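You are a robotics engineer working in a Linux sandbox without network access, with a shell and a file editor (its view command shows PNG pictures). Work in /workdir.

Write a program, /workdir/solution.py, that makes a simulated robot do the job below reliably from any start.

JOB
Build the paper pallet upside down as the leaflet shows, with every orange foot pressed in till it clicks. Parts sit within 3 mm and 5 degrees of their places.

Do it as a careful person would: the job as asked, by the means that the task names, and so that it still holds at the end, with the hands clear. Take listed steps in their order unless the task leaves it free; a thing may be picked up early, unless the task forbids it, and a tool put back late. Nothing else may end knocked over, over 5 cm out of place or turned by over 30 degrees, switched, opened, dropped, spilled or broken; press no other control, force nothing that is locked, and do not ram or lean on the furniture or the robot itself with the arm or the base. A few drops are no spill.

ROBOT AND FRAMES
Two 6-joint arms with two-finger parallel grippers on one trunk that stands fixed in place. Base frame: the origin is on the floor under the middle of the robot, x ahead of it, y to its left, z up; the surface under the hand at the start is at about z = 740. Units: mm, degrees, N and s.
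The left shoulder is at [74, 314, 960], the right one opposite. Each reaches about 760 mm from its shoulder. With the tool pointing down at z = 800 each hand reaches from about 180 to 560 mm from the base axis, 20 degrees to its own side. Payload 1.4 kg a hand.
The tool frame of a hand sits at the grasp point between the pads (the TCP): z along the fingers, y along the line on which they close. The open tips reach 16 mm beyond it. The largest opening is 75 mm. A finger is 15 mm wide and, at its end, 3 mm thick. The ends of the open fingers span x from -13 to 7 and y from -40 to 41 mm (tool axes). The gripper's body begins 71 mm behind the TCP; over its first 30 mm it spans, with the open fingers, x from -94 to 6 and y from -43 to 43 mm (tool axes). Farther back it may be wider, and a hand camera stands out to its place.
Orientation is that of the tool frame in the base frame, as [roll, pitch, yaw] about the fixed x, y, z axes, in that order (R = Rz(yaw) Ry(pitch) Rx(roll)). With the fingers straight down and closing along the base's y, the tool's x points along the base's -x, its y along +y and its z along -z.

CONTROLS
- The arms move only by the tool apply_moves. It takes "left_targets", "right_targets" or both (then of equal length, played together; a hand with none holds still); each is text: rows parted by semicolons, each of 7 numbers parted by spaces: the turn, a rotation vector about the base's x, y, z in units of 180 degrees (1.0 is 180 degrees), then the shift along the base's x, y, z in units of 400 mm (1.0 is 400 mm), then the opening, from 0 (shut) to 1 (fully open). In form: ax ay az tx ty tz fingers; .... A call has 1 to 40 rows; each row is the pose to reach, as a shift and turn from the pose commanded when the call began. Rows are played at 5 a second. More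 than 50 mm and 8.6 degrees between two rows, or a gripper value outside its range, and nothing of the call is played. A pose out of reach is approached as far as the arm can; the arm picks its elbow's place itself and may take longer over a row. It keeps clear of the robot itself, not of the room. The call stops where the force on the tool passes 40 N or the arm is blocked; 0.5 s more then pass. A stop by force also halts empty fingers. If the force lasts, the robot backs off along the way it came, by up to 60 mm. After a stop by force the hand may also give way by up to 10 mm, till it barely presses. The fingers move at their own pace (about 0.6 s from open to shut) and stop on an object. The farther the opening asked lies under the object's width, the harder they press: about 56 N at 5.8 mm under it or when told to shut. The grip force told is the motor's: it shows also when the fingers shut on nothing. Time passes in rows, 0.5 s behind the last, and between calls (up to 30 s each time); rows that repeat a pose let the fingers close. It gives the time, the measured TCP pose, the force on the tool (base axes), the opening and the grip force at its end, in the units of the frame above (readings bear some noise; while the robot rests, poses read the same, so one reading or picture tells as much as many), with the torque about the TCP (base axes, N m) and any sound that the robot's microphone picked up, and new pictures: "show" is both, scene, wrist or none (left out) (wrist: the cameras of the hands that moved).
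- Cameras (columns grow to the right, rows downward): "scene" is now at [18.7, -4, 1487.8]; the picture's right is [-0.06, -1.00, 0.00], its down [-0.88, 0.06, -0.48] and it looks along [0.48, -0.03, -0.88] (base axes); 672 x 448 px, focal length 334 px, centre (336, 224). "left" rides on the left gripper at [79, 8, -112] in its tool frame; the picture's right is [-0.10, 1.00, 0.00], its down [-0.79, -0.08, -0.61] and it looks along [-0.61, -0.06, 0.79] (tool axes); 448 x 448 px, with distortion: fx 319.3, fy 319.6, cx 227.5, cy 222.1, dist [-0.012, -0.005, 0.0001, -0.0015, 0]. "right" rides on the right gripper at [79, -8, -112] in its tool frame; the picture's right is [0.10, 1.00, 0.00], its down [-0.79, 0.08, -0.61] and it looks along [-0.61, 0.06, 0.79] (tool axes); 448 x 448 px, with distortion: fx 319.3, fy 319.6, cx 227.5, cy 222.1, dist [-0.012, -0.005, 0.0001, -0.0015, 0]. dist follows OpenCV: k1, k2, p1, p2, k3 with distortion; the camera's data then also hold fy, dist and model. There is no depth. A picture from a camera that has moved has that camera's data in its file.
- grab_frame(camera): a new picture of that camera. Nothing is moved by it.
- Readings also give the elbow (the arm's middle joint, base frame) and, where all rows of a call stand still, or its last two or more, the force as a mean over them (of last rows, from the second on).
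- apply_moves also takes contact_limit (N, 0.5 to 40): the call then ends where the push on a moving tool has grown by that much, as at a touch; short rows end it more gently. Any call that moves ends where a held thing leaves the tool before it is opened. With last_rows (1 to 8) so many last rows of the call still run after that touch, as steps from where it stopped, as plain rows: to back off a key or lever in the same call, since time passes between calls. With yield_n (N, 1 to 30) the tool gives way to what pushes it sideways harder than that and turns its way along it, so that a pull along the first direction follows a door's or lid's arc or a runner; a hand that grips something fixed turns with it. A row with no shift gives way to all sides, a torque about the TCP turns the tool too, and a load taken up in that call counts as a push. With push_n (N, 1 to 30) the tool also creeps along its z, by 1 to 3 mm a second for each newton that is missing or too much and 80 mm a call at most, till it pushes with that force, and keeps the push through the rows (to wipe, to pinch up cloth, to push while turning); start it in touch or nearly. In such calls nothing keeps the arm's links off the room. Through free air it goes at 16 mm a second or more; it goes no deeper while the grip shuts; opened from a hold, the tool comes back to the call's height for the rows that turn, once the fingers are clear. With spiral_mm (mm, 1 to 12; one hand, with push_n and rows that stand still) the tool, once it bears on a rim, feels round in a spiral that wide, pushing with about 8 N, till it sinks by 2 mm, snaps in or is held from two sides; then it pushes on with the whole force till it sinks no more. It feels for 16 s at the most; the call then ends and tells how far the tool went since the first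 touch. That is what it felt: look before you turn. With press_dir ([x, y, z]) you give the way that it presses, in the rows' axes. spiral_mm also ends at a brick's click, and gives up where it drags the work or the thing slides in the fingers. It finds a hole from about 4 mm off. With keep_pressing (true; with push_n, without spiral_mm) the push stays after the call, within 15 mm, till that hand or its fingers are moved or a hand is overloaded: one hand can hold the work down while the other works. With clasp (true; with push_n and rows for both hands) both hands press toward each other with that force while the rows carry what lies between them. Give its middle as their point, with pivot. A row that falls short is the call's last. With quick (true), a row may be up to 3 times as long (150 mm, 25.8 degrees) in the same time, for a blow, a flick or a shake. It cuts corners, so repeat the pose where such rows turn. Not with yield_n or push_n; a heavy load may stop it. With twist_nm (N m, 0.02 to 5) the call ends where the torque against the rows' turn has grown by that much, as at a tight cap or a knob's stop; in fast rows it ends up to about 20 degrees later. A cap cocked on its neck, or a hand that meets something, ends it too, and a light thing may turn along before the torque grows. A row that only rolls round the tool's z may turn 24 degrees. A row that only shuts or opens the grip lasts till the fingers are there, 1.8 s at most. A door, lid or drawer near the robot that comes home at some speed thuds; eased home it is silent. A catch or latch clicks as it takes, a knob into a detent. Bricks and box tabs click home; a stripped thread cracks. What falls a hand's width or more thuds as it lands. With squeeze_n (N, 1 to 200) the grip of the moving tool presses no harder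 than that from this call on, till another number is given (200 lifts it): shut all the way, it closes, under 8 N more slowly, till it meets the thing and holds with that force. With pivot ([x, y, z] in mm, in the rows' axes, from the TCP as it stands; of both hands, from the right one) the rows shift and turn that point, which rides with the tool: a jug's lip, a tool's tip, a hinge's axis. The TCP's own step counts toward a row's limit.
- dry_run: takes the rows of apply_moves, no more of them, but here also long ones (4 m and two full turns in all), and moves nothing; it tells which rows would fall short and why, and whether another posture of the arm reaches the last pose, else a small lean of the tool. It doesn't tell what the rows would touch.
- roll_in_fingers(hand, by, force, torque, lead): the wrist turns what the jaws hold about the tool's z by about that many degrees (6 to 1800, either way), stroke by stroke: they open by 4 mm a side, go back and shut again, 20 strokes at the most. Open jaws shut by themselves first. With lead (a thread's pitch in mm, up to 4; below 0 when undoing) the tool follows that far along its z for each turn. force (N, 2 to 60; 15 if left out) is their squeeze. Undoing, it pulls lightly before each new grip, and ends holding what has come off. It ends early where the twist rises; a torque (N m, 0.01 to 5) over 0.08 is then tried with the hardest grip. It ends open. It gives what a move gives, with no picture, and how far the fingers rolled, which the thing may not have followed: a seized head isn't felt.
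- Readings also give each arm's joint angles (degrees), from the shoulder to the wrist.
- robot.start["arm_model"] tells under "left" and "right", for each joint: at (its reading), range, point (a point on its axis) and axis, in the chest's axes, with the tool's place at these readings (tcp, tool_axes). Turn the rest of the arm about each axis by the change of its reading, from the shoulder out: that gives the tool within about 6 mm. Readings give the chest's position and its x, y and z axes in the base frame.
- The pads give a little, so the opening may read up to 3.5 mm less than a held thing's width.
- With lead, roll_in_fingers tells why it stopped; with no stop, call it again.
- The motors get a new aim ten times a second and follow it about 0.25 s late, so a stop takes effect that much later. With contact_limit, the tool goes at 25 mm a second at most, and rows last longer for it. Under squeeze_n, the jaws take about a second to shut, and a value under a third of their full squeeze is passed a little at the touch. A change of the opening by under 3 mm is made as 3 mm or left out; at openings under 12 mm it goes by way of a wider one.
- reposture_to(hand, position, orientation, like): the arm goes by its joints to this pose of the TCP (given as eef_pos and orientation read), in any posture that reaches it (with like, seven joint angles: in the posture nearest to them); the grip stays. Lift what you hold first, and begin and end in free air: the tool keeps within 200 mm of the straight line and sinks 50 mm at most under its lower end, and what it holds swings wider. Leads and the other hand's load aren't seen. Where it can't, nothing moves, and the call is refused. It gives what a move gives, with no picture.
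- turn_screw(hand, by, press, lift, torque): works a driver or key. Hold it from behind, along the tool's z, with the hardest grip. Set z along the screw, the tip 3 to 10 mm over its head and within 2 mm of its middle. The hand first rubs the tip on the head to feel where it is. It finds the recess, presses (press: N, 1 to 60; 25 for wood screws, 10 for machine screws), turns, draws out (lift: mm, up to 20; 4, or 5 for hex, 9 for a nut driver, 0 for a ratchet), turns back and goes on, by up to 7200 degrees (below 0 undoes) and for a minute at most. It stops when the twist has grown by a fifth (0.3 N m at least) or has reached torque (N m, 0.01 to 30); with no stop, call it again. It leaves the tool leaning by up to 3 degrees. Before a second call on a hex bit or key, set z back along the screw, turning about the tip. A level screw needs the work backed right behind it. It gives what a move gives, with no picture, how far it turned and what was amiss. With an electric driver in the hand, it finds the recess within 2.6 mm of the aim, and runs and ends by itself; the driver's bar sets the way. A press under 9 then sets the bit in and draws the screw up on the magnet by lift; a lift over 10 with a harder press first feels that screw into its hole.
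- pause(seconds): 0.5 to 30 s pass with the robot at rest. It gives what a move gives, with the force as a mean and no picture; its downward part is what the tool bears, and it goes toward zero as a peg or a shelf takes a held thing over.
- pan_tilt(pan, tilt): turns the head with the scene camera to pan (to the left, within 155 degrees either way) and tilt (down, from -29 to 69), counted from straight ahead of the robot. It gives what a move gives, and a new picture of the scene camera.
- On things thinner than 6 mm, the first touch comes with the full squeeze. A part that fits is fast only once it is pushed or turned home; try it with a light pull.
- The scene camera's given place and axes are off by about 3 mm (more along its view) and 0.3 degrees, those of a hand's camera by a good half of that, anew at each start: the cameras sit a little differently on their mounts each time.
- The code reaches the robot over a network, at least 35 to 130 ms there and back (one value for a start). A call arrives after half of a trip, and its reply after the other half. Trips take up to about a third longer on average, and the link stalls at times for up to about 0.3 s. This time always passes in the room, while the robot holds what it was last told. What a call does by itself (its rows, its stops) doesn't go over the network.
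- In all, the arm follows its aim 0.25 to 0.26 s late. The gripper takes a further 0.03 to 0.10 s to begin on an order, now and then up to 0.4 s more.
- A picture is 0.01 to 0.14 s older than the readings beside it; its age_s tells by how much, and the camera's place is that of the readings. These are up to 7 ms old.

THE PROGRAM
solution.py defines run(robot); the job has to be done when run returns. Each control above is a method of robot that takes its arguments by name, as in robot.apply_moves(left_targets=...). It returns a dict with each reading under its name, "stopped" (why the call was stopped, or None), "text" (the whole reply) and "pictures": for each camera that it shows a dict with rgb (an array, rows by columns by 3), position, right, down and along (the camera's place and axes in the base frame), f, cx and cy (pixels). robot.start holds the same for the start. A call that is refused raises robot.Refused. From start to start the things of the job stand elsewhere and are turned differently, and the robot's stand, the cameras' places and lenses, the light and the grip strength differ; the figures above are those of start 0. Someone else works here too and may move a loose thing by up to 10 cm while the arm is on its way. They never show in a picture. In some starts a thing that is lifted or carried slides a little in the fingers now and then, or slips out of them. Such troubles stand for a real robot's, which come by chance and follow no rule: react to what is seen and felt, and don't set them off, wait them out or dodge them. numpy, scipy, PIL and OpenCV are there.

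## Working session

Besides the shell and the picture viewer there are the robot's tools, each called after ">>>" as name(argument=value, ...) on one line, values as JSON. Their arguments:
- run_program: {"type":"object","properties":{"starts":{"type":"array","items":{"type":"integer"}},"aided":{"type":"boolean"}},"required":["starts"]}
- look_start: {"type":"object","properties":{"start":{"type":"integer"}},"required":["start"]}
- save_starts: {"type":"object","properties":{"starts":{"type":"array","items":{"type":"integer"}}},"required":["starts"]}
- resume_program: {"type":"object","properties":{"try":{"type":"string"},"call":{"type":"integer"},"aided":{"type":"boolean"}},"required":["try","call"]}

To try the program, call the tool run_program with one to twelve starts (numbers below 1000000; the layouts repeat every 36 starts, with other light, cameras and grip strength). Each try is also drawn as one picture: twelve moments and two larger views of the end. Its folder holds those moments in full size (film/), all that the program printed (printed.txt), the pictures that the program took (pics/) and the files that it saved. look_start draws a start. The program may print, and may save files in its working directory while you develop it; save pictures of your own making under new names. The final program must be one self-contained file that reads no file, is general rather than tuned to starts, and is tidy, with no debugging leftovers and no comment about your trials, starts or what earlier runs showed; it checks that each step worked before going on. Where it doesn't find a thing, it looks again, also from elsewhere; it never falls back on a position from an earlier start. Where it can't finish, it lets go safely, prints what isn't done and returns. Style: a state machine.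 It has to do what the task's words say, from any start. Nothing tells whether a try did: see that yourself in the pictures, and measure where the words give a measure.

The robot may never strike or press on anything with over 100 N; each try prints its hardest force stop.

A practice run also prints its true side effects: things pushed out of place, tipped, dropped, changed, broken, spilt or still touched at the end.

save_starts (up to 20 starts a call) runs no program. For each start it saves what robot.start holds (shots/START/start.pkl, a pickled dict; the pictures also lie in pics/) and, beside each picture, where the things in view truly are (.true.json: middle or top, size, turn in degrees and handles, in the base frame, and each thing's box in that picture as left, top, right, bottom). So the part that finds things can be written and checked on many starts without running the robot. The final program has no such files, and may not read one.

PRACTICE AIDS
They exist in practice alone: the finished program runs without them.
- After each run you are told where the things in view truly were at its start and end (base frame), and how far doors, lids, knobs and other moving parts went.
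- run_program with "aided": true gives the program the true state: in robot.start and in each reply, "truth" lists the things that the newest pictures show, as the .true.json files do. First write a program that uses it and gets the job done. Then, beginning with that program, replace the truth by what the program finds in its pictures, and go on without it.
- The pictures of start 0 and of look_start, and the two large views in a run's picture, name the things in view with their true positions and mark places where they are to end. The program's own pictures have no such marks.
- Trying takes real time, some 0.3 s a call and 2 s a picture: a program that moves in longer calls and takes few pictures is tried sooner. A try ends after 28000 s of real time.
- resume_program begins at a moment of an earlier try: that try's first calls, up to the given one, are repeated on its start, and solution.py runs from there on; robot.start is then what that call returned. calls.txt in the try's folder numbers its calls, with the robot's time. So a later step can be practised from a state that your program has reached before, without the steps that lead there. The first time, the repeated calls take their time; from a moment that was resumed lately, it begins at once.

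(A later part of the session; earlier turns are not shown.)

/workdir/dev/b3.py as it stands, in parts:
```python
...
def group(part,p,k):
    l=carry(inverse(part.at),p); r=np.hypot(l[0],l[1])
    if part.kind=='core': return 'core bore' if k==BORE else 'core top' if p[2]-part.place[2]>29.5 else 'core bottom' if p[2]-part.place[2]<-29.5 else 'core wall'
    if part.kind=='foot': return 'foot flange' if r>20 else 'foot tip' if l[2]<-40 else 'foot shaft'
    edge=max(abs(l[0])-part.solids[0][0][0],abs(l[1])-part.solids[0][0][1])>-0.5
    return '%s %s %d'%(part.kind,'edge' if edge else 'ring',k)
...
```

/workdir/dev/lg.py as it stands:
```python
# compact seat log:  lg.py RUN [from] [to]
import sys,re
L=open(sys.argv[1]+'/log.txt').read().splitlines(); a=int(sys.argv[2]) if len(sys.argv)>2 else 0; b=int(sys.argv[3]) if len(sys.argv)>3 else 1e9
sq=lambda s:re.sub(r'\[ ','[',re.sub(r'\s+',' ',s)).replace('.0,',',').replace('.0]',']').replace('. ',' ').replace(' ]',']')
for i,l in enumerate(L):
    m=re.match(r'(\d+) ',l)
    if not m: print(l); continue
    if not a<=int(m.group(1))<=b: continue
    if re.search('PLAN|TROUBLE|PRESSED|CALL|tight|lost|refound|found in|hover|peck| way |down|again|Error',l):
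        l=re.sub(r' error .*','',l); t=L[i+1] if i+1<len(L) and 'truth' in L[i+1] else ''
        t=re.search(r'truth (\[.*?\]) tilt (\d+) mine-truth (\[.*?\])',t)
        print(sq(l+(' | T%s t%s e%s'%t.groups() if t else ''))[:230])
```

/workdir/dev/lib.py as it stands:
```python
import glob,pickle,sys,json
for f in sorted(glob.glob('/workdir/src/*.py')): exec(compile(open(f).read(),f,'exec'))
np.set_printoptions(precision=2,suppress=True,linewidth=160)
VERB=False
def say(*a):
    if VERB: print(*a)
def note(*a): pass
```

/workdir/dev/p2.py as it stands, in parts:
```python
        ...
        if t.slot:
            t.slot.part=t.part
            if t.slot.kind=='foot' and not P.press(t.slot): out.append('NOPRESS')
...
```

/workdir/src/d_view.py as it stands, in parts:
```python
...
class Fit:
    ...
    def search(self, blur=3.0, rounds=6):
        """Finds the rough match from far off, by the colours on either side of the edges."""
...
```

>>> run_program(starts=[9,0,4,15], aided=true)

```text
start 9: the program ran to its end; ended at 207 s after 75 calls; force stops 0; side effects: none; picture: runs/020_start9/film.png
truly, at the start (base frame, mm): pallet deck middle [375.0, -30.0, 750.0], turned -90.0 degrees; pallet core middle [273.0, 387.0, 770.0], turned -78.0 degrees; pallet core middle [203.0, 464.0, 770.0], turned -5.0 degrees; pallet core middle [590.0, 475.0, 770.0], turned -36.0 degrees; pallet core middle [210.0, 252.0, 770.0], turned 171.0 degrees; pallet core middle [421.0, 329.0, 770.0], turned -117.0 degrees; pallet core middle [586.0, 216.0, 770.0], turned 74.0 degrees; pallet runner middle [391.0, -289.0, 748.0], turned -86.0 degrees; pallet runner middle [371.0, -388.0, 748.0], turned -91.0 degrees; pallet runner middle [397.0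, -535.0, 748.0], turned -120.0 degrees; pallet foot middle [293.0, 520.0, 761.0], turned -2.0 degrees; pallet foot middle [363.0, 439.0, 761.0], turned 118.0 degrees; pallet foot middle [328.0, 285.0, 761.0], turned -6.0 degrees; pallet foot middle [461.0, 223.0, 761.0], turned -123.0 degrees; pallet foot middle [654.0, 364.0, 761.0], turned 11.0 degrees; pallet foot middle [530.0, 364.0, 761.0], turned 65.0 degrees
truly, at the end (base frame, mm): pallet deck middle [375.0, -30.0, 750.0], turned -90.0 degrees; pallet core middle [273.0, 387.0, 770.0], turned -78.0 degrees; pallet core middle [203.0, 464.0, 770.0], turned -5.0 degrees; pallet core middle [590.0, 475.0, 770.0], turned -36.0 degrees; pallet core middle [210.0, 252.0, 770.0], turned 171.0 degrees; pallet core middle [421.0, 329.0, 770.0], turned -117.0 degrees; pallet core middle [586.0, 216.0, 770.0], turned 74.0 degrees; pallet runner middle [391.0, -289.0, 748.0], turned -86.0 degrees; pallet runner middle [371.0, -388.0, 748.0], turned -91.0 degrees; pallet runner middle [397.0, -535.0, 748.0], turned -120.0 degrees; pallet foot middle [293.0, 520.0, 761.0], turned -2.0 degrees; pallet foot middle [363.0, 439.0, 761.0], turned 118.0 degrees; pallet foot middle [328.0, 285.0, 761.0], turned -6.0 degrees; pallet foot middle [461.0, 223.0, 761.0], turned -123.0 degrees; pallet foot middle [654.0, 364.0, 761.0], turned 11.0 degrees; pallet foot middle [530.0, 364.0, 761.0], turned 65.0 degrees
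Trouble: the fingers missed a core
Trouble: a core is not where it was
Trouble: the fingers missed a core
Trouble: a core is not where it was
Trouble: a core is not where it was
Trouble: a core lies otherwise than planned
Trouble: a core is not where it was
Trouble: the fingers missed a core
Not done: 6 of the core parts not in place, 3 of the runner parts not in place, 6 of the foot parts not in place, 6 feet not clicked in
calls 75 robot s 206.8 real s 142 cpu 43

start 0: the program ran to its end; ended at 725 s after 381 calls; force stops 0; side effects: none; picture: runs/020_start0/film.png
truly, at the start (base frame, mm): pallet deck middle [468.0, -40.0, 750.0], turned -93.0 degrees; pallet core middle [314.0, 221.0, 770.0], turned 81.0 degrees; pallet core middle [288.0, 304.0, 770.0], turned 159.0 degrees; pallet core middle [381.0, 387.0, 770.0], turned 161.0 degrees; pallet core middle [370.0, 297.0, 770.0], turned -54.0 degrees; pallet core middle [478.0, 524.0, 770.0], turned -45.0 degrees; pallet core middle [548.0, 345.0, 770.0], turned -180.0 degrees; pallet runner middle [432.0, -293.0, 748.0], turned -90.0 degrees; pallet runner middle [464.0, -391.0, 748.0], turned -89.0 degrees; pallet foot middle [514.0, 221.0, 781.0], turned -81.0 degrees; pallet foot middle [764.0, 262.0, 761.0], turned -40.0 degrees; pallet foot middle [448.0, 383.0, 761.0], turned 170.0 degrees; pallet foot middle [587.0, 256.0, 761.0], turned -177.0 degrees; pallet foot middle [764.0, 421.0, 761.0], turned 125.0 degrees; pallet foot middle [661.0, 462.0, 761.0], turned 138.0 degrees
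truly, at the end (base frame, mm): pallet deck middle [468.0, -39.0, 750.0], turned -93.0 degrees; pallet core middle [571.0, -205.0, 780.0], turned 124.0 degrees; pallet runner middle [468.0, -39.0, 812.0], turned -93.0 degrees; pallet runner middle [461.0, -199.0, 812.0], turned -93.0 degrees; pallet runner middle [477.0, 121.0, 812.0], turned 88.0 degrees; pallet foot middle [366.0, 125.0, 791.0], turned -101.0 degrees; pallet foot middle [764.0, 262.0, 761.0], turned -40.0 degrees; pallet foot middle [586.0, 117.0, 791.0], turned -166.0 degrees; pallet foot middle [351.0, -194.0, 791.0], turned 146.0 degrees; pallet foot middle [578.0, -45.0, 793.0], turned 143.0 degrees; pallet foot middle [358.0, -34.0, 791.0], turned 89.0 degrees
Trouble: the fingers missed a foot
Not done: 1 of the foot parts not in place, 6 feet not clicked in
calls 381 robot s 724.1 real s 501 cpu 37

start 4: the program ran to its end; ended at 1146 s after 600 calls; force stops 0; side effects: none; picture: runs/020_start4/film.png
truly, at the start (base frame, mm): pallet deck middle [490.0, -21.0, 750.0], turned -87.0 degrees; pallet core middle [317.0, 262.0, 770.0], turned 2.0 degrees; pallet core middle [521.0, 419.0, 770.0], turned 166.0 degrees; pallet core middle [372.0, 466.0, 770.0], turned -87.0 degrees; pallet core middle [412.0, 246.0, 770.0], turned -101.0 degrees; pallet core middle [698.0, 474.0, 770.0], turned 58.0 degrees; pallet core middle [623.0, 441.0, 770.0], turned -175.0 degrees; pallet runner middle [523.0, -280.0, 748.0], turned -89.0 degrees; pallet runner middle [488.0, -405.0, 748.0], turned 97.0 degrees; pallet runner middle [441.0, -558.0, 748.0], turned -80.0 degrees; pallet foot middle [500.0, 330.0, 761.0], turned 70.0 degrees; pallet foot middle [385.0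, 364.0, 761.0], turned 51.0 degrees; pallet foot middle [686.0, 262.0, 761.0], turned -56.0 degrees; pallet foot middle [553.0, 240.0, 761.0], turned 2.0 degrees; pallet foot middle [666.0, 158.0, 761.0], turned 178.0 degrees; pallet foot middle [485.0, 501.0, 761.0], turned -162.0 degrees
truly, at the end (base frame, mm): pallet deck middle [491.0, -20.0, 750.0], turned -88.0 degrees; pallet core middle [388.0, -184.0, 780.0], turned 36.0 degrees; pallet core middle [381.0, -24.0, 780.0], turned -140.0 degrees; pallet core middle [608.0, -175.0, 780.0], turned -72.0 degrees; pallet runner middle [491.0, -20.0, 812.0], turned -88.0 degrees; pallet runner middle [499.0, -179.0, 812.0], turned 92.0 degrees; pallet runner middle [485.0, 140.0, 812.0], turned -88.0 degrees; pallet foot middle [607.0, -175.0, 791.0], turned 171.0 degrees; pallet foot middle [381.0, -25.0, 791.0], turned -155.0 degrees; pallet foot middle [601.0, -15.0, 791.0], turned 171.0 degrees; pallet foot middle [594.0, 145.0, 791.0], turned -89.0 degrees; pallet foot middle [374.0, 135.0, 791.0], turned -152.0 degrees; pallet foot middle [388.0, -185.0, 791.0], turned 125.0 degrees
Trouble: the right arm stopped: stopped in row 2 (right hand): the arm was blocked (hand on something outside); the commanded pose is now the measured one
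Trouble: the right arm stopped: stopped in row 2 (right hand): the arm was blocked (hand on something outside); the commanded pose is now the measured one
Trouble: the right arm stopped: stopped in row 2 (right hand): the arm was blocked (hand on something outside); the commanded pose is now the measured one
Trouble: the right arm stopped: stopped in row 2 (right hand): the arm was blocked (hand on something outside); the commanded pose is now the measured one
Trouble: the right arm stopped: stopped in row 2 (right hand): the arm was blocked (hand on something outside); the commanded pose is now the measured one
Trouble: the right arm stopped: stopped in row 2 (right hand): the arm was blocked (hand on something outside); the commanded pose is now the measured one
Not done: 2 feet not clicked in
calls 600 robot s 1145.4 real s 765 cpu 48

start 15: the program ran to its end; ended at 1159 s after 645 calls; force stops 0; side effects: none; picture: runs/020_start15/film.png
truly, at the start (base frame, mm): pallet deck middle [452.0, -13.0, 750.0], turned 5.0 degrees; pallet core middle [248.0, 449.0, 770.0], turned -92.0 degrees; pallet core middle [506.0, 221.0, 770.0], turned 63.0 degrees; pallet core middle [246.0, 380.0, 770.0], turned -54.0 degrees; pallet core middle [475.0, 293.0, 770.0], turned 11.0 degrees; pallet core middle [467.0, 401.0, 770.0], turned -135.0 degrees; pallet core middle [284.0, 269.0, 770.0], turned -101.0 degrees; pallet runner middle [406.0, -295.0, 748.0], turned -86.0 degrees; pallet runner middle [425.0, -381.0, 748.0], turned -90.0 degrees; pallet runner middle [415.0, -533.0, 748.0], turned -121.0 degrees; pallet foot middle [361.0, 385.0, 761.0], turned 112.0 degrees; pallet foot middle [503.0, 466.0, 761.0], turned -74.0 degrees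; pallet foot middle [361.0, 245.0, 761.0], turned 126.0 degrees; pallet foot middle [640.0, 249.0, 761.0], turned -3.0 degrees; pallet foot middle [586.0, 341.0, 781.0], turned -78.0 degrees; pallet foot middle [672.0, 397.0, 761.0], turned -178.0 degrees
truly, at the end (base frame, mm): pallet deck middle [445.0, -7.0, 750.0], turned 5.0 degrees; pallet core middle [436.0, 103.0, 780.0], turned 73.0 degrees; pallet core middle [594.0, 117.0, 780.0], turned 56.0 degrees; pallet core middle [615.0, -102.0, 780.0], turned -106.0 degrees; pallet core middle [296.0, -131.0, 780.0], turned -1.0 degrees; pallet core middle [456.0, -116.0, 780.0], turned 121.0 degrees; pallet core middle [276.0, 88.0, 780.0], turned -33.0 degrees; pallet runner middle [446.0, -7.0, 812.0], turned 5.0 degrees; pallet runner middle [605.0, 7.0, 812.0], turned 6.0 degrees; pallet runner middle [286.0, -21.0, 812.0], turned 5.0 degrees; pallet foot middle [296.0, -131.0, 791.0], turned 89.0 degrees; pallet foot middle [435.0, 102.0, 791.0], turned 27.0 degrees; pallet foot middle [455.0, -117.0, 791.0], turned 133.0 degrees; pallet foot middle [595.0, 117.0, 791.0], turned -167.0 degrees; pallet foot middle [276.0, 88.0, 791.0], turned -115.0 degrees; pallet foot middle [614.0, -102.0, 791.0], turned 114.0 degrees
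Trouble: the left arm stopped: out of reach
Trouble: the right arm stopped: stopped in row 6 (right hand): the held thing left the tool; the commanded pose is now the measured one
Trouble: the left arm stopped: stopped in row 2 (left hand): the arm was blocked (hand on something outside); the commanded pose is now the measured one
Trouble: the left arm stopped: stopped in row 2 (left hand): the arm was blocked (hand on something outside); the commanded pose is now the measured one
Trouble: the left arm stopped: stopped in row 2 (left hand): the arm was blocked (hand on something outside); the commanded pose is now the measured one
Not done: 1 feet not clicked in
calls 645 robot s 1158.7 real s 777 cpu 46
```

```bash
cd /workdir; awk '$1<=30' runs/020_start9/log.txt | cut -c1-200 | grep -v "^2 found" | head -50; python dev/ov.py runs/020_start9 20,22,30,32 1.0
```

```text
0 == prepare
3 == survey
4 deck 0.002818936064670652 0.9625468164794008
4 found in slot core [261.8 -28.3 780. ] [36.6 25.1 15.3 15.3 29.6 70.1 73.3 25.2 17.6 13.3]
4 found in slot core [261.6 131.7 780. ] [31.6 19.7 10.6 19.5 22.9 31.  69.  40.9 17.5 12.2]
4 found foot [360.5 442.5 761. ] [0.9 0.4 0.1] 0.92
4 found foot [289.3 523.2 761. ] [-1.   0.   0.1] 0.94
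4 found foot [527.7 366.7 761. ] [-1.   0.1  0.1] 0.94
4 found foot [325. 287. 761.] [-0.7 -0.7  0.1] 0.86
4 found foot [459.3 226.3 761. ] [0.6 0.8 0.1] 0.84
4 found foot [651.5 368.2 761. ] [-0.5  0.9  0.1] 0.9
4 found runner [ 394.9 -532.9  748. ] [0. 0. 1.] 0.98
4 found runner [ 388.3 -286.5  748. ] [0. 0. 1.] 0.96
4 found runner [ 368.9 -386.5  748. ] [0. 0. 1.] 0.96
4 found core [199.8 466.6 770. ] [0. 0. 1.] 0.8
4 found core [207.4 254.2 770. ] [0. 0. 1.] 0.82
4 found core [269.9 390.  770. ] [0. 0. 1.] 0.88
4 found core [417.9 331.8 770. ] [0. 0. 1.] 0.81
4    world [375.0, -30.0, 750.0] -90.0 [-3.2  1.9] missing [0, 0, 0] bad [('core', [256.0, -27.0, 785.0], ([210.0, 252.0, 770.0], 0)), ('core', [255.0, 127.0, 785.0], ([210.0, 252.0, 770.0], 0))]
4 == calibrate
6    look d120/128 [-1.  -3.5  1.2 -2.1  1.   0.5]
8    look d99/106 c0/1 r52/52 [ 1.2  0.5 -0.2  0.2 -0.  -0.1]
10    look d70/70 c5/6 r33/34 [ 0.5 -1.3  0.5 -0.1 -0.1 -0.1]
13    look d128/136 [-2.5  1.2 -4.2  0.3 -0.8 -1.7]
15    look d69/76 c0/1 f43/44 [ 1.7 -1.2 -0.3 -0.2 -0.2  0.3]
17    look d54/57 c4/7 f31/31 [ 1.8  2.5  0.5  0.2 -0.   0.1]
18 == plan
18 PLAN core right [256.1 -28.3 785. ] -> [261.8 -28.3 780. ] slot a16 l16 s0 k0 0.2
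18 == sight
20    look d70/74 [ 0.  -2.5 -1.7 -0.6  0.   0.1]
20       fit 0.22 [44.5] [ 4.9 -0.5  0.1 -0.   0.  -0. ]
20       fit 0.26 [44.2] [ 3.   1.3 -0.4 -4.7 -0.7 -0.1]
20       fit 0.57 [43.6] [-9.  -2.6 -3.2  2.6  8.1  0.1]
20       fit 0.12 [42.4] [ 3.3  0.2  0.1 -0.   0.  -0. ]
20       fit 0.12 [45.4] [-0.   1.7  3.4 -8.1 10.8  0. ]
20       fit 0.65 [46.9] [-17.9  -3.    3.6   5.   -1.3  -0. ]
20       fit 0.16 [48.7] [ 3.4  0.2  0.1 -0.   0.  -0. ]
20       fit 0.16 [48.7] [ 3.7  0.1 -0.   0.4 -0.2 -0. ]
20       fit 0.63 [47.6] [-19.   -3.6  -4.9   4.   -0.6   0. ]
20       fit 0.12 [47.5] [ 0.1  0.  -0.   0.  -0.  -0. ]
20       fit 0.16 [46.6] [-0.4 -1.5 -0.9  4.8 -2.  -0.1]
20       fit 0.63 [47.6] [-23.6  -3.2  -0.7   4.7 -15.6  -0.1]
20       fit 0.13 [47.2] [-0.3  0.7  0.  -0.  -0.   0.1]
20       fit 0.22 [46.9] [-3.2  4.3 -1.9 -8.6 -7.9  0.4]
20       fit 0.65 [46.9] [-21.5  -7.3  -0.6  15.  -11.5  -0.1]
20       fit 0.14 [46.3] [-1.   1.3 -0.   0.   0.  -0.1]
20       fit 0.21 [46.3] [-0.9  3.9 -2.5 -7.   0.1 -0. ]
20       fit 0.25 [42.1] [ -3.7  -3.9 -12.9  10.5 -16.7   0.4]
20       fit 0.13 [45.4] [-1.2  3.8  0.1 -0.   0.   0. ]
20       fit 0.19 [45.7] [-0.7  3.7 -1.7 -7.1  3.  -0.2]
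```

View /workdir/dev/a.png

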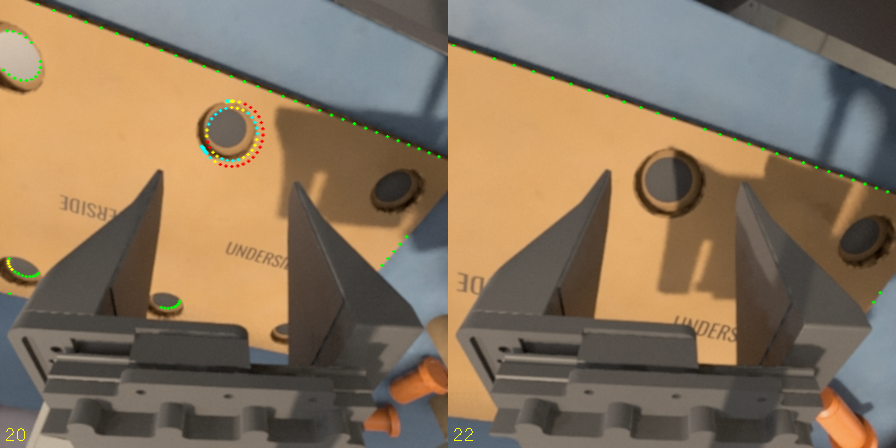

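```bash
cd /workdir && grep -E "force|PRESSED|TROUBLE|snap" runs/020_start4/log.txt | cut -c1-100 | sed -E 's/ +/ /g' | awk '{printf "%s; ", $0} /PRESSED|TROUBLE/{print ""}' | cut -c1-420; grep -E "force|PRESSED|TROUBLE|snap" runs/020_start15/log.txt | cut -c1-100 | sed -E 's/ +/ /g' | awk '{printf "%s; ", $0} /PRESSED|TROUBLE/{print ""}' | cut -c1-420
```

```text
495 force 12 [-2. 0.9 15.2]; 496 CALL apply_moves {} {'heard': 'snap'}; 496 force 16 [-2.3 0.2 22.2]; 498 PRESSED [587. 147.6 791. ] True ['snap']; 
504 force 12 [ 1.2 -0.6 16.3]; 505 CALL apply_moves {} {'heard': 'snap'}; 505 force 16 [ 0.2 0.2 21.6]; 507 PRESSED [367.2 138.2 791. ] True ['snap', 'snap']; 
514 force 12 [-1.1 -0.5 13.5]; 515 CALL apply_moves {} {'stopped': 'stopped in row 2 (right hand): the arm was blocked (hand on ; 515 TROUBLE the right arm stopped: stopped in row 2 (right hand): the arm was blocked (hand on somet; 
524 force 12 [ 0. 1.3 15.6]; 525 CALL apply_moves {} {'heard': 'snap'}; 525 force 16 [-1.5 -1. 20.5]; 527 PRESSED [374. -21.6 791. ] True ['snap', 'snap', 'snap', 'snap']; 
533 force 12 [-1. -0.4 17.3]; 534 force 16 [-2.3 -1.1 19.4]; 535 CALL apply_moves {} {'stopped': 'stopped in row 2 (right hand): the arm was blocked (hand on ; 535 TROUBLE the right arm stopped: stopped in row 2 (right hand): the arm was blocked (hand on somet; 
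544 force 12 [ 0.8 -0.2 16.5]; 545 CALL apply_moves {} {'heard': 'snap'}; 545 force 16 [-0.5 0. 20.9]; 547 PRESSED [ 380.8 -181.5 791. ] True ['snap', 'snap', 'snap', 'snap', 'snap', 'snap']; 
555 force 12 [-2.4 -2.1 18.4]; 556 force 16 [-5.8 -2.4 20.8]; 557 force 20 [-4.2 -3.1 24.5]; 558 TROUBLE the right arm stopped: stopped in row 2 (right hand): the arm was blocked (hand on somet; 
567 force 12 [-3.8 -0.7 19.1]; 568 force 16 [-4.1 -0.6 23.5]; 569 force 20 [-6.3 -1.9 26.6]; 570 TROUBLE the right arm stopped: stopped in row 2 (right hand): the arm was blocked (hand on somet; 
579 force 12 [-1.2 -2.2 17.8]; 580 force 16 [-3.7 -1.1 21.9]; 581 force 20 [-5.9 -2.7 24.8]; 582 TROUBLE the right arm stopped: stopped in row 2 (right hand): the arm was blocked (hand on somet; 
593 force 12 [-5.3 -1. 16.3]; 594 force 16 [-4.8 -1.5 21.2]; 595 force 20 [-6.9 -1.4 25.1]; 596 TROUBLE the right arm stopped: stopped in row 2 (right hand): the arm was blocked (hand on somet; 
24 TROUBLE the left arm stopped: out of reach; 
302 TROUBLE the right arm stopped: stopped in row 6 (right hand): the held thing left the tool; the ; 
559 force 12 [-5.3 2.3 13. ]; 560 force 16 [-2.9 1.8 16.6]; 561 CALL apply_moves {} {'stopped': 'stopped in row 2 (left hand): the arm was blocked (hand on s; 561 TROUBLE the left arm stopped: stopped in row 2 (left hand): the arm was blocked (hand on somethi; 
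572 force 12 [-0.8 1. 16.8]; 573 CALL apply_moves {} {'heard': 'snap'}; 573 force 16 [-0.6 0.5 21.6]; 575 PRESSED [429. 99.7 791. ] True ['thud', 'snap', 'snap']; 
583 force 12 [ 0.2 0.1 15.3]; 584 CALL apply_moves {} {'heard': 'snap'}; 584 force 16 [ 1.1 -0.1 20.2]; 586 PRESSED [269.7 85. 791. ] True ['thud', 'snap', 'snap', 'snap']; 
593 force 12 [-2.5 -0.1 16.7]; 594 force 16 [-4.3 -1.5 19.4]; 595 CALL apply_moves {} {'heard': 'snap'}; 595 force 20 [-5. -1.9 24.5]; 597 PRESSED [ 608.6 -104.6 791. ] True ['thud', 'snap', 'snap', 'snap', 'snap']; 
603 force 12 [-1. 0.3 13.8]; 604 CALL apply_moves {} {'heard': 'snap'}; 604 force 16 [-0.3 -0.8 19.6]; 606 PRESSED [ 449.3 -119.3 791. ] True ['thud', 'snap', 'snap', 'snap', 'snap', 'snap']; 
612 force 12 [ 0.7 -0.3 14.9]; 613 CALL apply_moves {} {'heard': 'snap'}; 613 force 16 [ 0.6 -0.1 21.4]; 615 PRESSED [ 290. -134.1 791. ] True ['thud', 'snap', 'snap', 'snap', 'snap', 'snap', 'snap']; 
622 force 12 [-1.6 -0.6 17.7]; 623 force 16 [-3.1 0.8 20. ]; 624 force 20 [-5.9 1.5 23.5]; 625 force 24 [-6.6 2.9 25.4]; 626 TROUBLE the left arm stopped: stopped in row 2 (left hand): the arm was blocked (hand on somethi; 
637 force 12 [-1.9 1.3 16.8]; 638 force 16 [-3. 1.7 20.6]; 639 force 20 [-4.3 1.5 24.8]; 640 force 24 [-6.9 1.7 27. ]; 641 TROUBLE the left arm stopped: stopped in row 2 (left hand): the arm was blocked (hand on somethi; 
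```

```bash
cd /workdir && python dev/lg.py runs/020_start15 18 32; python dev/lg.py runs/020_start15 290 330;  python dev/lg.py runs/020_start0 215 400 | grep -vE " way |hover|peck"; cat > dev/st.py <<'EOF'
# seat statistics over runs
import sys,re,numpy as np
np.set_printoptions(precision=1,suppress=True,linewidth=200)
S={}; vec=lambda s:np.array(s.replace(',',' ').split(),float)
for d in sys.argv[1:]:
    L=open(d+'/log.txt').read().splitlines(); kind=None
    for i,l in enumerate(L):
        m=re.search(r'PLAN (\w+)',l)
        if m: kind=m.group(1); s=S.setdefault(kind,dict(seats=0,hov=0,peck=0,first=[],later=[],e=[],h=[]))
        if ' way [' in l: s['seats']+=1
        m=re.search(r'hover (\d+) miss \[(.*?)\]',l)
        if m:
            s['hov']+=1; s['first' if m.group(1)=='0' else 'later'].append(vec(m.group(2))[:3]); t=re.search(r'mine-truth \[(.*?)\]',L[i+1])
            if t and np.linalg.norm(vec(t.group(1)))<9: s['e'].append(vec(t.group(1)))
        m=re.search(r'peck \d+ \[.*?\] \[(.*?)\]',l)
        if m: s['peck']+=1; t=re.search(r'truth \[(.*?)\]',L[i+1]); s['h'].append('%.0f/%s'%(vec(m.group(1)).max(),int(vec(t.group(1))[2])%100 if t else '-'))
for k,s in S.items():
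    if s['hov']: print(k,'seats',s['seats'],'hovers',s['hov'],'pecks',s['peck'],'rms first',np.sqrt(np.mean(np.square(s['first']),0)),'later',np.sqrt(np.mean(np.square(s['later']),0)),'e',s['e'] and np.mean(s['e'],0),'+-',s['e'] and np.std(s['e'],0)); print('    ',' '.join(s['h']) if k!='foot' else ' '.join(h for h in s['h'] if int(h.split('/')[0])>23))
EOF
python dev/st.py runs/020_start0 runs/020_start4 runs/020_start15
```

```text
24 CALL apply_moves {} {'left hand out of reach, approached as far as the arm can': "row 13 (row 13: the arm would meet the robot's body; short by 7.0 mm and 0.0 degrees)"}
24 TROUBLE the left arm stopped: out of reach
27 PLAN core left [279.5 266.5 770] -> [269.8 84 780] slot a16 l0 s0 k0 0.1
293 PLAN runner right [463.4 -273.4 748] -> [439.3 -10.2 812] slot a-45 l-18 s0 k0 1.9
302 CALL apply_moves {} {'stopped': 'stopped in row 6 (right hand): the held thing left the tool; the commanded pose is now the measured one', 'heard': 'thud'}
302 TROUBLE the right arm stopped: stopped in row 6 (right hand): the held thing left the tool; the commanded pose is now the measured one
305 PLAN runner right [471.2 -271.8 748] -> [439.3 -10.2 812] slot a-45 l-18 s0 k0 1.9
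312 again [-3 -0.4 -1.8]
317 way [-1 -0.1 0] [0 1 0.]
319 hover 0 miss [1.4 -1.3 0.5 0.5 0 -0.2] | T[442, -11, 827] t7 e[-0.4 3 -1.5]
321 hover 1 miss [0.4 -2.8 0 0.1 -0.1 -0.2] | T[442, -10, 826] t7 e[-1.3 0.5 -1]
323 hover 2 miss [-1 -0.6 -0.3 -0.3 -0.1 0] | T[440, -7, 825] t7 e[-0.7 -0.2 -0.3]
325 peck 2 [-0.4 1.2 -0.7 0.4 -0.6 -0.2] [-1.3 -0.1] [-5.9 -2.3 -0.7] | T[443, -5, 812] t0 e[-0.8 -0.2 -0.7]
330 PLAN runner right [382.1 -518.7 748] -> [280.6 -25.2 812] slot a-60 l0 s0 k0 1.8
223 PLAN foot left [515.8 227.2 781] -> [367.5 128.6 829] slot a35 l-12 s0 k0 0.2
245 PLAN foot left [449.1 388.2 761] -> [587.5 119 829] slot a35 l-48 s0 k0 1.3
265 PLAN foot left [587 262.8 761] -> [353.8 -190.9 829] slot a35 l-54 s0 k0 2.8
272 again [-8.2 -1.2 -5]
289 PLAN foot left [662.4 466.9 761] -> [440 450 761.] a35 l-132 s6 k-18 2.1
297 == set_down
301 down [-0.7 0.3 -1.6 -0.1 -0 0.3] -1.5
305 PLAN foot left [436.3 451.9 761.4] -> [360.8 -30.2 829] slot a35 l-48 s0 k0 1.2
327 PLAN foot left [764.2 424.2 761] -> [440 450 761.] a35 l36 s11 k-18 2.6
335 TROUBLE the fingers missed a foot
338 lost foot [764.2 425.8 761] [70.] [8.]
338 PLAN foot left [745.7 443.9 761] -> [440 450 761.] a-20 l-132 s11 k-34 4.2
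346 == set_down
350 down [2.4 1.1 3.7 -0.8 -1.2 0.4] 3.1
352 down [2.2 1.6 3.8 -1.2 -1.5 0.6] 2.9
356 lost foot [436.3 451.6 761.1] [80.] [32.]
356 PLAN foot left [453.5 442 761] -> [580.8 -40 829] slot a35 l-54 s0 k0 2.5
core seats 18 hovers 38 pecks 20 rms first [3.3 4.2 1.6] later [0.7 1.3 1.1] e [ 1.3 -1.5 -0.7] +- [0.9 1.6 0.6]
     -4/80 -3/80 -1/80 -1/80 -1/80 0/81 -3/80 -4/80 -1/80 5/81 -0/81 -0/81 -1/80 0/80 -2/80 7/88 -1/80 -0/80 -2/80 1/81
runner seats 9 hovers 30 pecks 12 rms first [2.7 3.3 2.2] later [1.  1.2 0.7] e [-0.6  0.4 -0.8] +- [1.  0.7 0.6]
     2/13 3/16 0/13 4/17 1/14 4/15 0/12 0/13 1/13 -1/12 -0/12 -1/13
foot seats 17 hovers 31 pecks 17 rms first [2.3 3.1 1. ] later [0.7 0.9 2.1] e [-0.  -0.4  0.6] +- [0.8 0.7 0.6]
     
```

```bash
cd /workdir && sed -i 's/t.slot.part=t.part/t.slot.fill(t.part)/' dev/p2.py && (python dev/p2.py $(seq 0 2 35) > /tmp/pa.txt & python dev/p2.py $(seq 1 2 35) > /tmp/pb.txt; wait; sort -n /tmp/pa.txt /tmp/pb.txt | cut -c1-330); python dev/ov.py runs/020_start0 329,331,380 1.3 raw
```

```text
0 10s 20 h0.5 rR-36:2.8 + [14:fL(764,421)a35l36s11k-18:2.7] [17:fL(764,262)a35l36s6k-34:3.5]
1 8s 7 h0.5 [0:fL(671,154)a35l-132s0k-18:2.7] + STUCK core [(816.0, 311.0, 0)]
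2 9s 31 h0.5 rR-18:2.1 + + + + + + + + + + + + + + + + + + + + + + + +
3 20s 24 h0.5 rR-36:2.7 rL-36:2.8 + + + + fL-72^:4.3 +
4 19s 24 h0.5 [0:fL(666,158)a-20l60s11k-34:5.5] cL-48^:2.1 rR-36:3.0 fL-72^:4.4 + +
5 16s 21 h0.4 cL32:1.9 + + +
6 14s 21 h0.5 rR-18:2.1 + + +
7 9s 20 h0.5 rR-18:1.9 + +
8 18s 25 h0.7 [0:fL(731,102)a-20l-132s11k18:4.5] cL-48^:2.1 rR-18:1.9 rR-45:3.9 fL-72^:4.5 fL-72^:4.5 + + [22:fL(707,313)a8l84s11k0:3.2]
9 9s 19 h0.5 cR-56:2.3 rR-18:2.3 +
10 7s 20 h0.6 cL-62:4.3 rR-18:2.0 + rR-45:5.6 fL30^:4.2 +
11 6s 19 h0.5 rR-18:2.2 fL-72^:4.7 +
12 14s 31 h0.5 [0:fL(622,92)a35l60s6k18:1.7] rR-18:1.9 + + + + + + + + + + + + + + + + + + + + + + +
13 23s 24 h0.5 cL-62:3.9 rR-36:2.8 + + fL-78^:4.9 + + [21:fL(691,218)a35l60s11k0:2.4]
14 25s 19 h0.5 cR-56:1.9 rR-36:2.8 + + + + STUCK foot [(761.0, 372.0, 100)]
15 14s 24 h20.0 SHIFT[-35.  20.] 1.1 + + + + rR-18^:3.6 rL-45:3.4 + +
16 14s 22 h0.5 cR-56:2.6 rR-18:1.9 + rR-45:4.0 + + + +
17 7s 20 h3.9 SHIFT[-35. -20.] 1.5 cR-48:2.1 rR-45:3.5 rR-18:3.9 fL-60^:3.9 fL-66^:4.3 + +
18 7s 19 h0.5 cL-32^:1.5 rR-27:2.5 fL30^:4.0 fL-72^:4.4 + STUCK foot [(772.0, 206.0, -12)]
19 8s 20 h0.5 cR-56:3.2 rR-18:2.1 + [18:fL(762,357)a-20l-132s11k0:3.5]
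20 11s 21 h0.4 cR-56:2.5 rR0:2.3 fL-78^:5.0 +
21 7s 18 h0.4
22 19s 21 h0.5 rR-27:2.5 fL36^:4.4 + + STUCK foot [(458.0, 267.0, 0)]
23 11s 20 h20.0 SHIFT[-34. -21.] 1.2 rR-45:3.6 fL-78^:4.5 + + +
24 13s 21 h20.0 SHIFT[-34.  21.] 1.4 rR-45:4.3 + + +
25 16s 23 h0.5 cL8^:1.1 rR-36:3.3 + + + +
26 14s 19 h0.5 rR-18:2.0 + +
27 8s 20 h20.0 SHIFT[34. 20.] 1.0 cL8^:1.2 rR27:2.7 +
28 12s 20 h0.5 [0:fL(684,204)a-20l-120s6k0:2.4] rR-18:1.9 rR-45:4.8 fL36^:4.2 + +
29 11s 21 h0.5 rR0:2.2 rR-18:2.1 fL-72^:4.5 + +
30 12s 21 h0.5 cL-56:4.3 rR-27:3.3 fL-54:4.4 fL-66^:4.3 fL-66^:4.5 + +
31 9s 18 h0.5 cL-56:2.1 rR-27:3.7
32 11s 21 h0.5 [0:fR(686,0)a35l36s11k0:2.4] cL-40^:1.7 rR-36:2.8 +
33 19s 23 h0.5 [0:fL(679,219)a8l72s11k0:3.0] rR-45:5.0 + + [18:fL(693,340)a8l96s11k0:2.6] [20:fL(695,432)a35l48s11k-34:3.2]
34 14s 20 h0.5 rR-36:3.4 + + [18:fL(736,411)a35l-132s11k18:4.2]
35 19s 23 h0.5 [0:fL(682,303)a35l48s0k0:1.8] rR-36:2.7 rL-36:2.8 + [19:fL(569,647)a35l-120s6k-18:2.4] +
```

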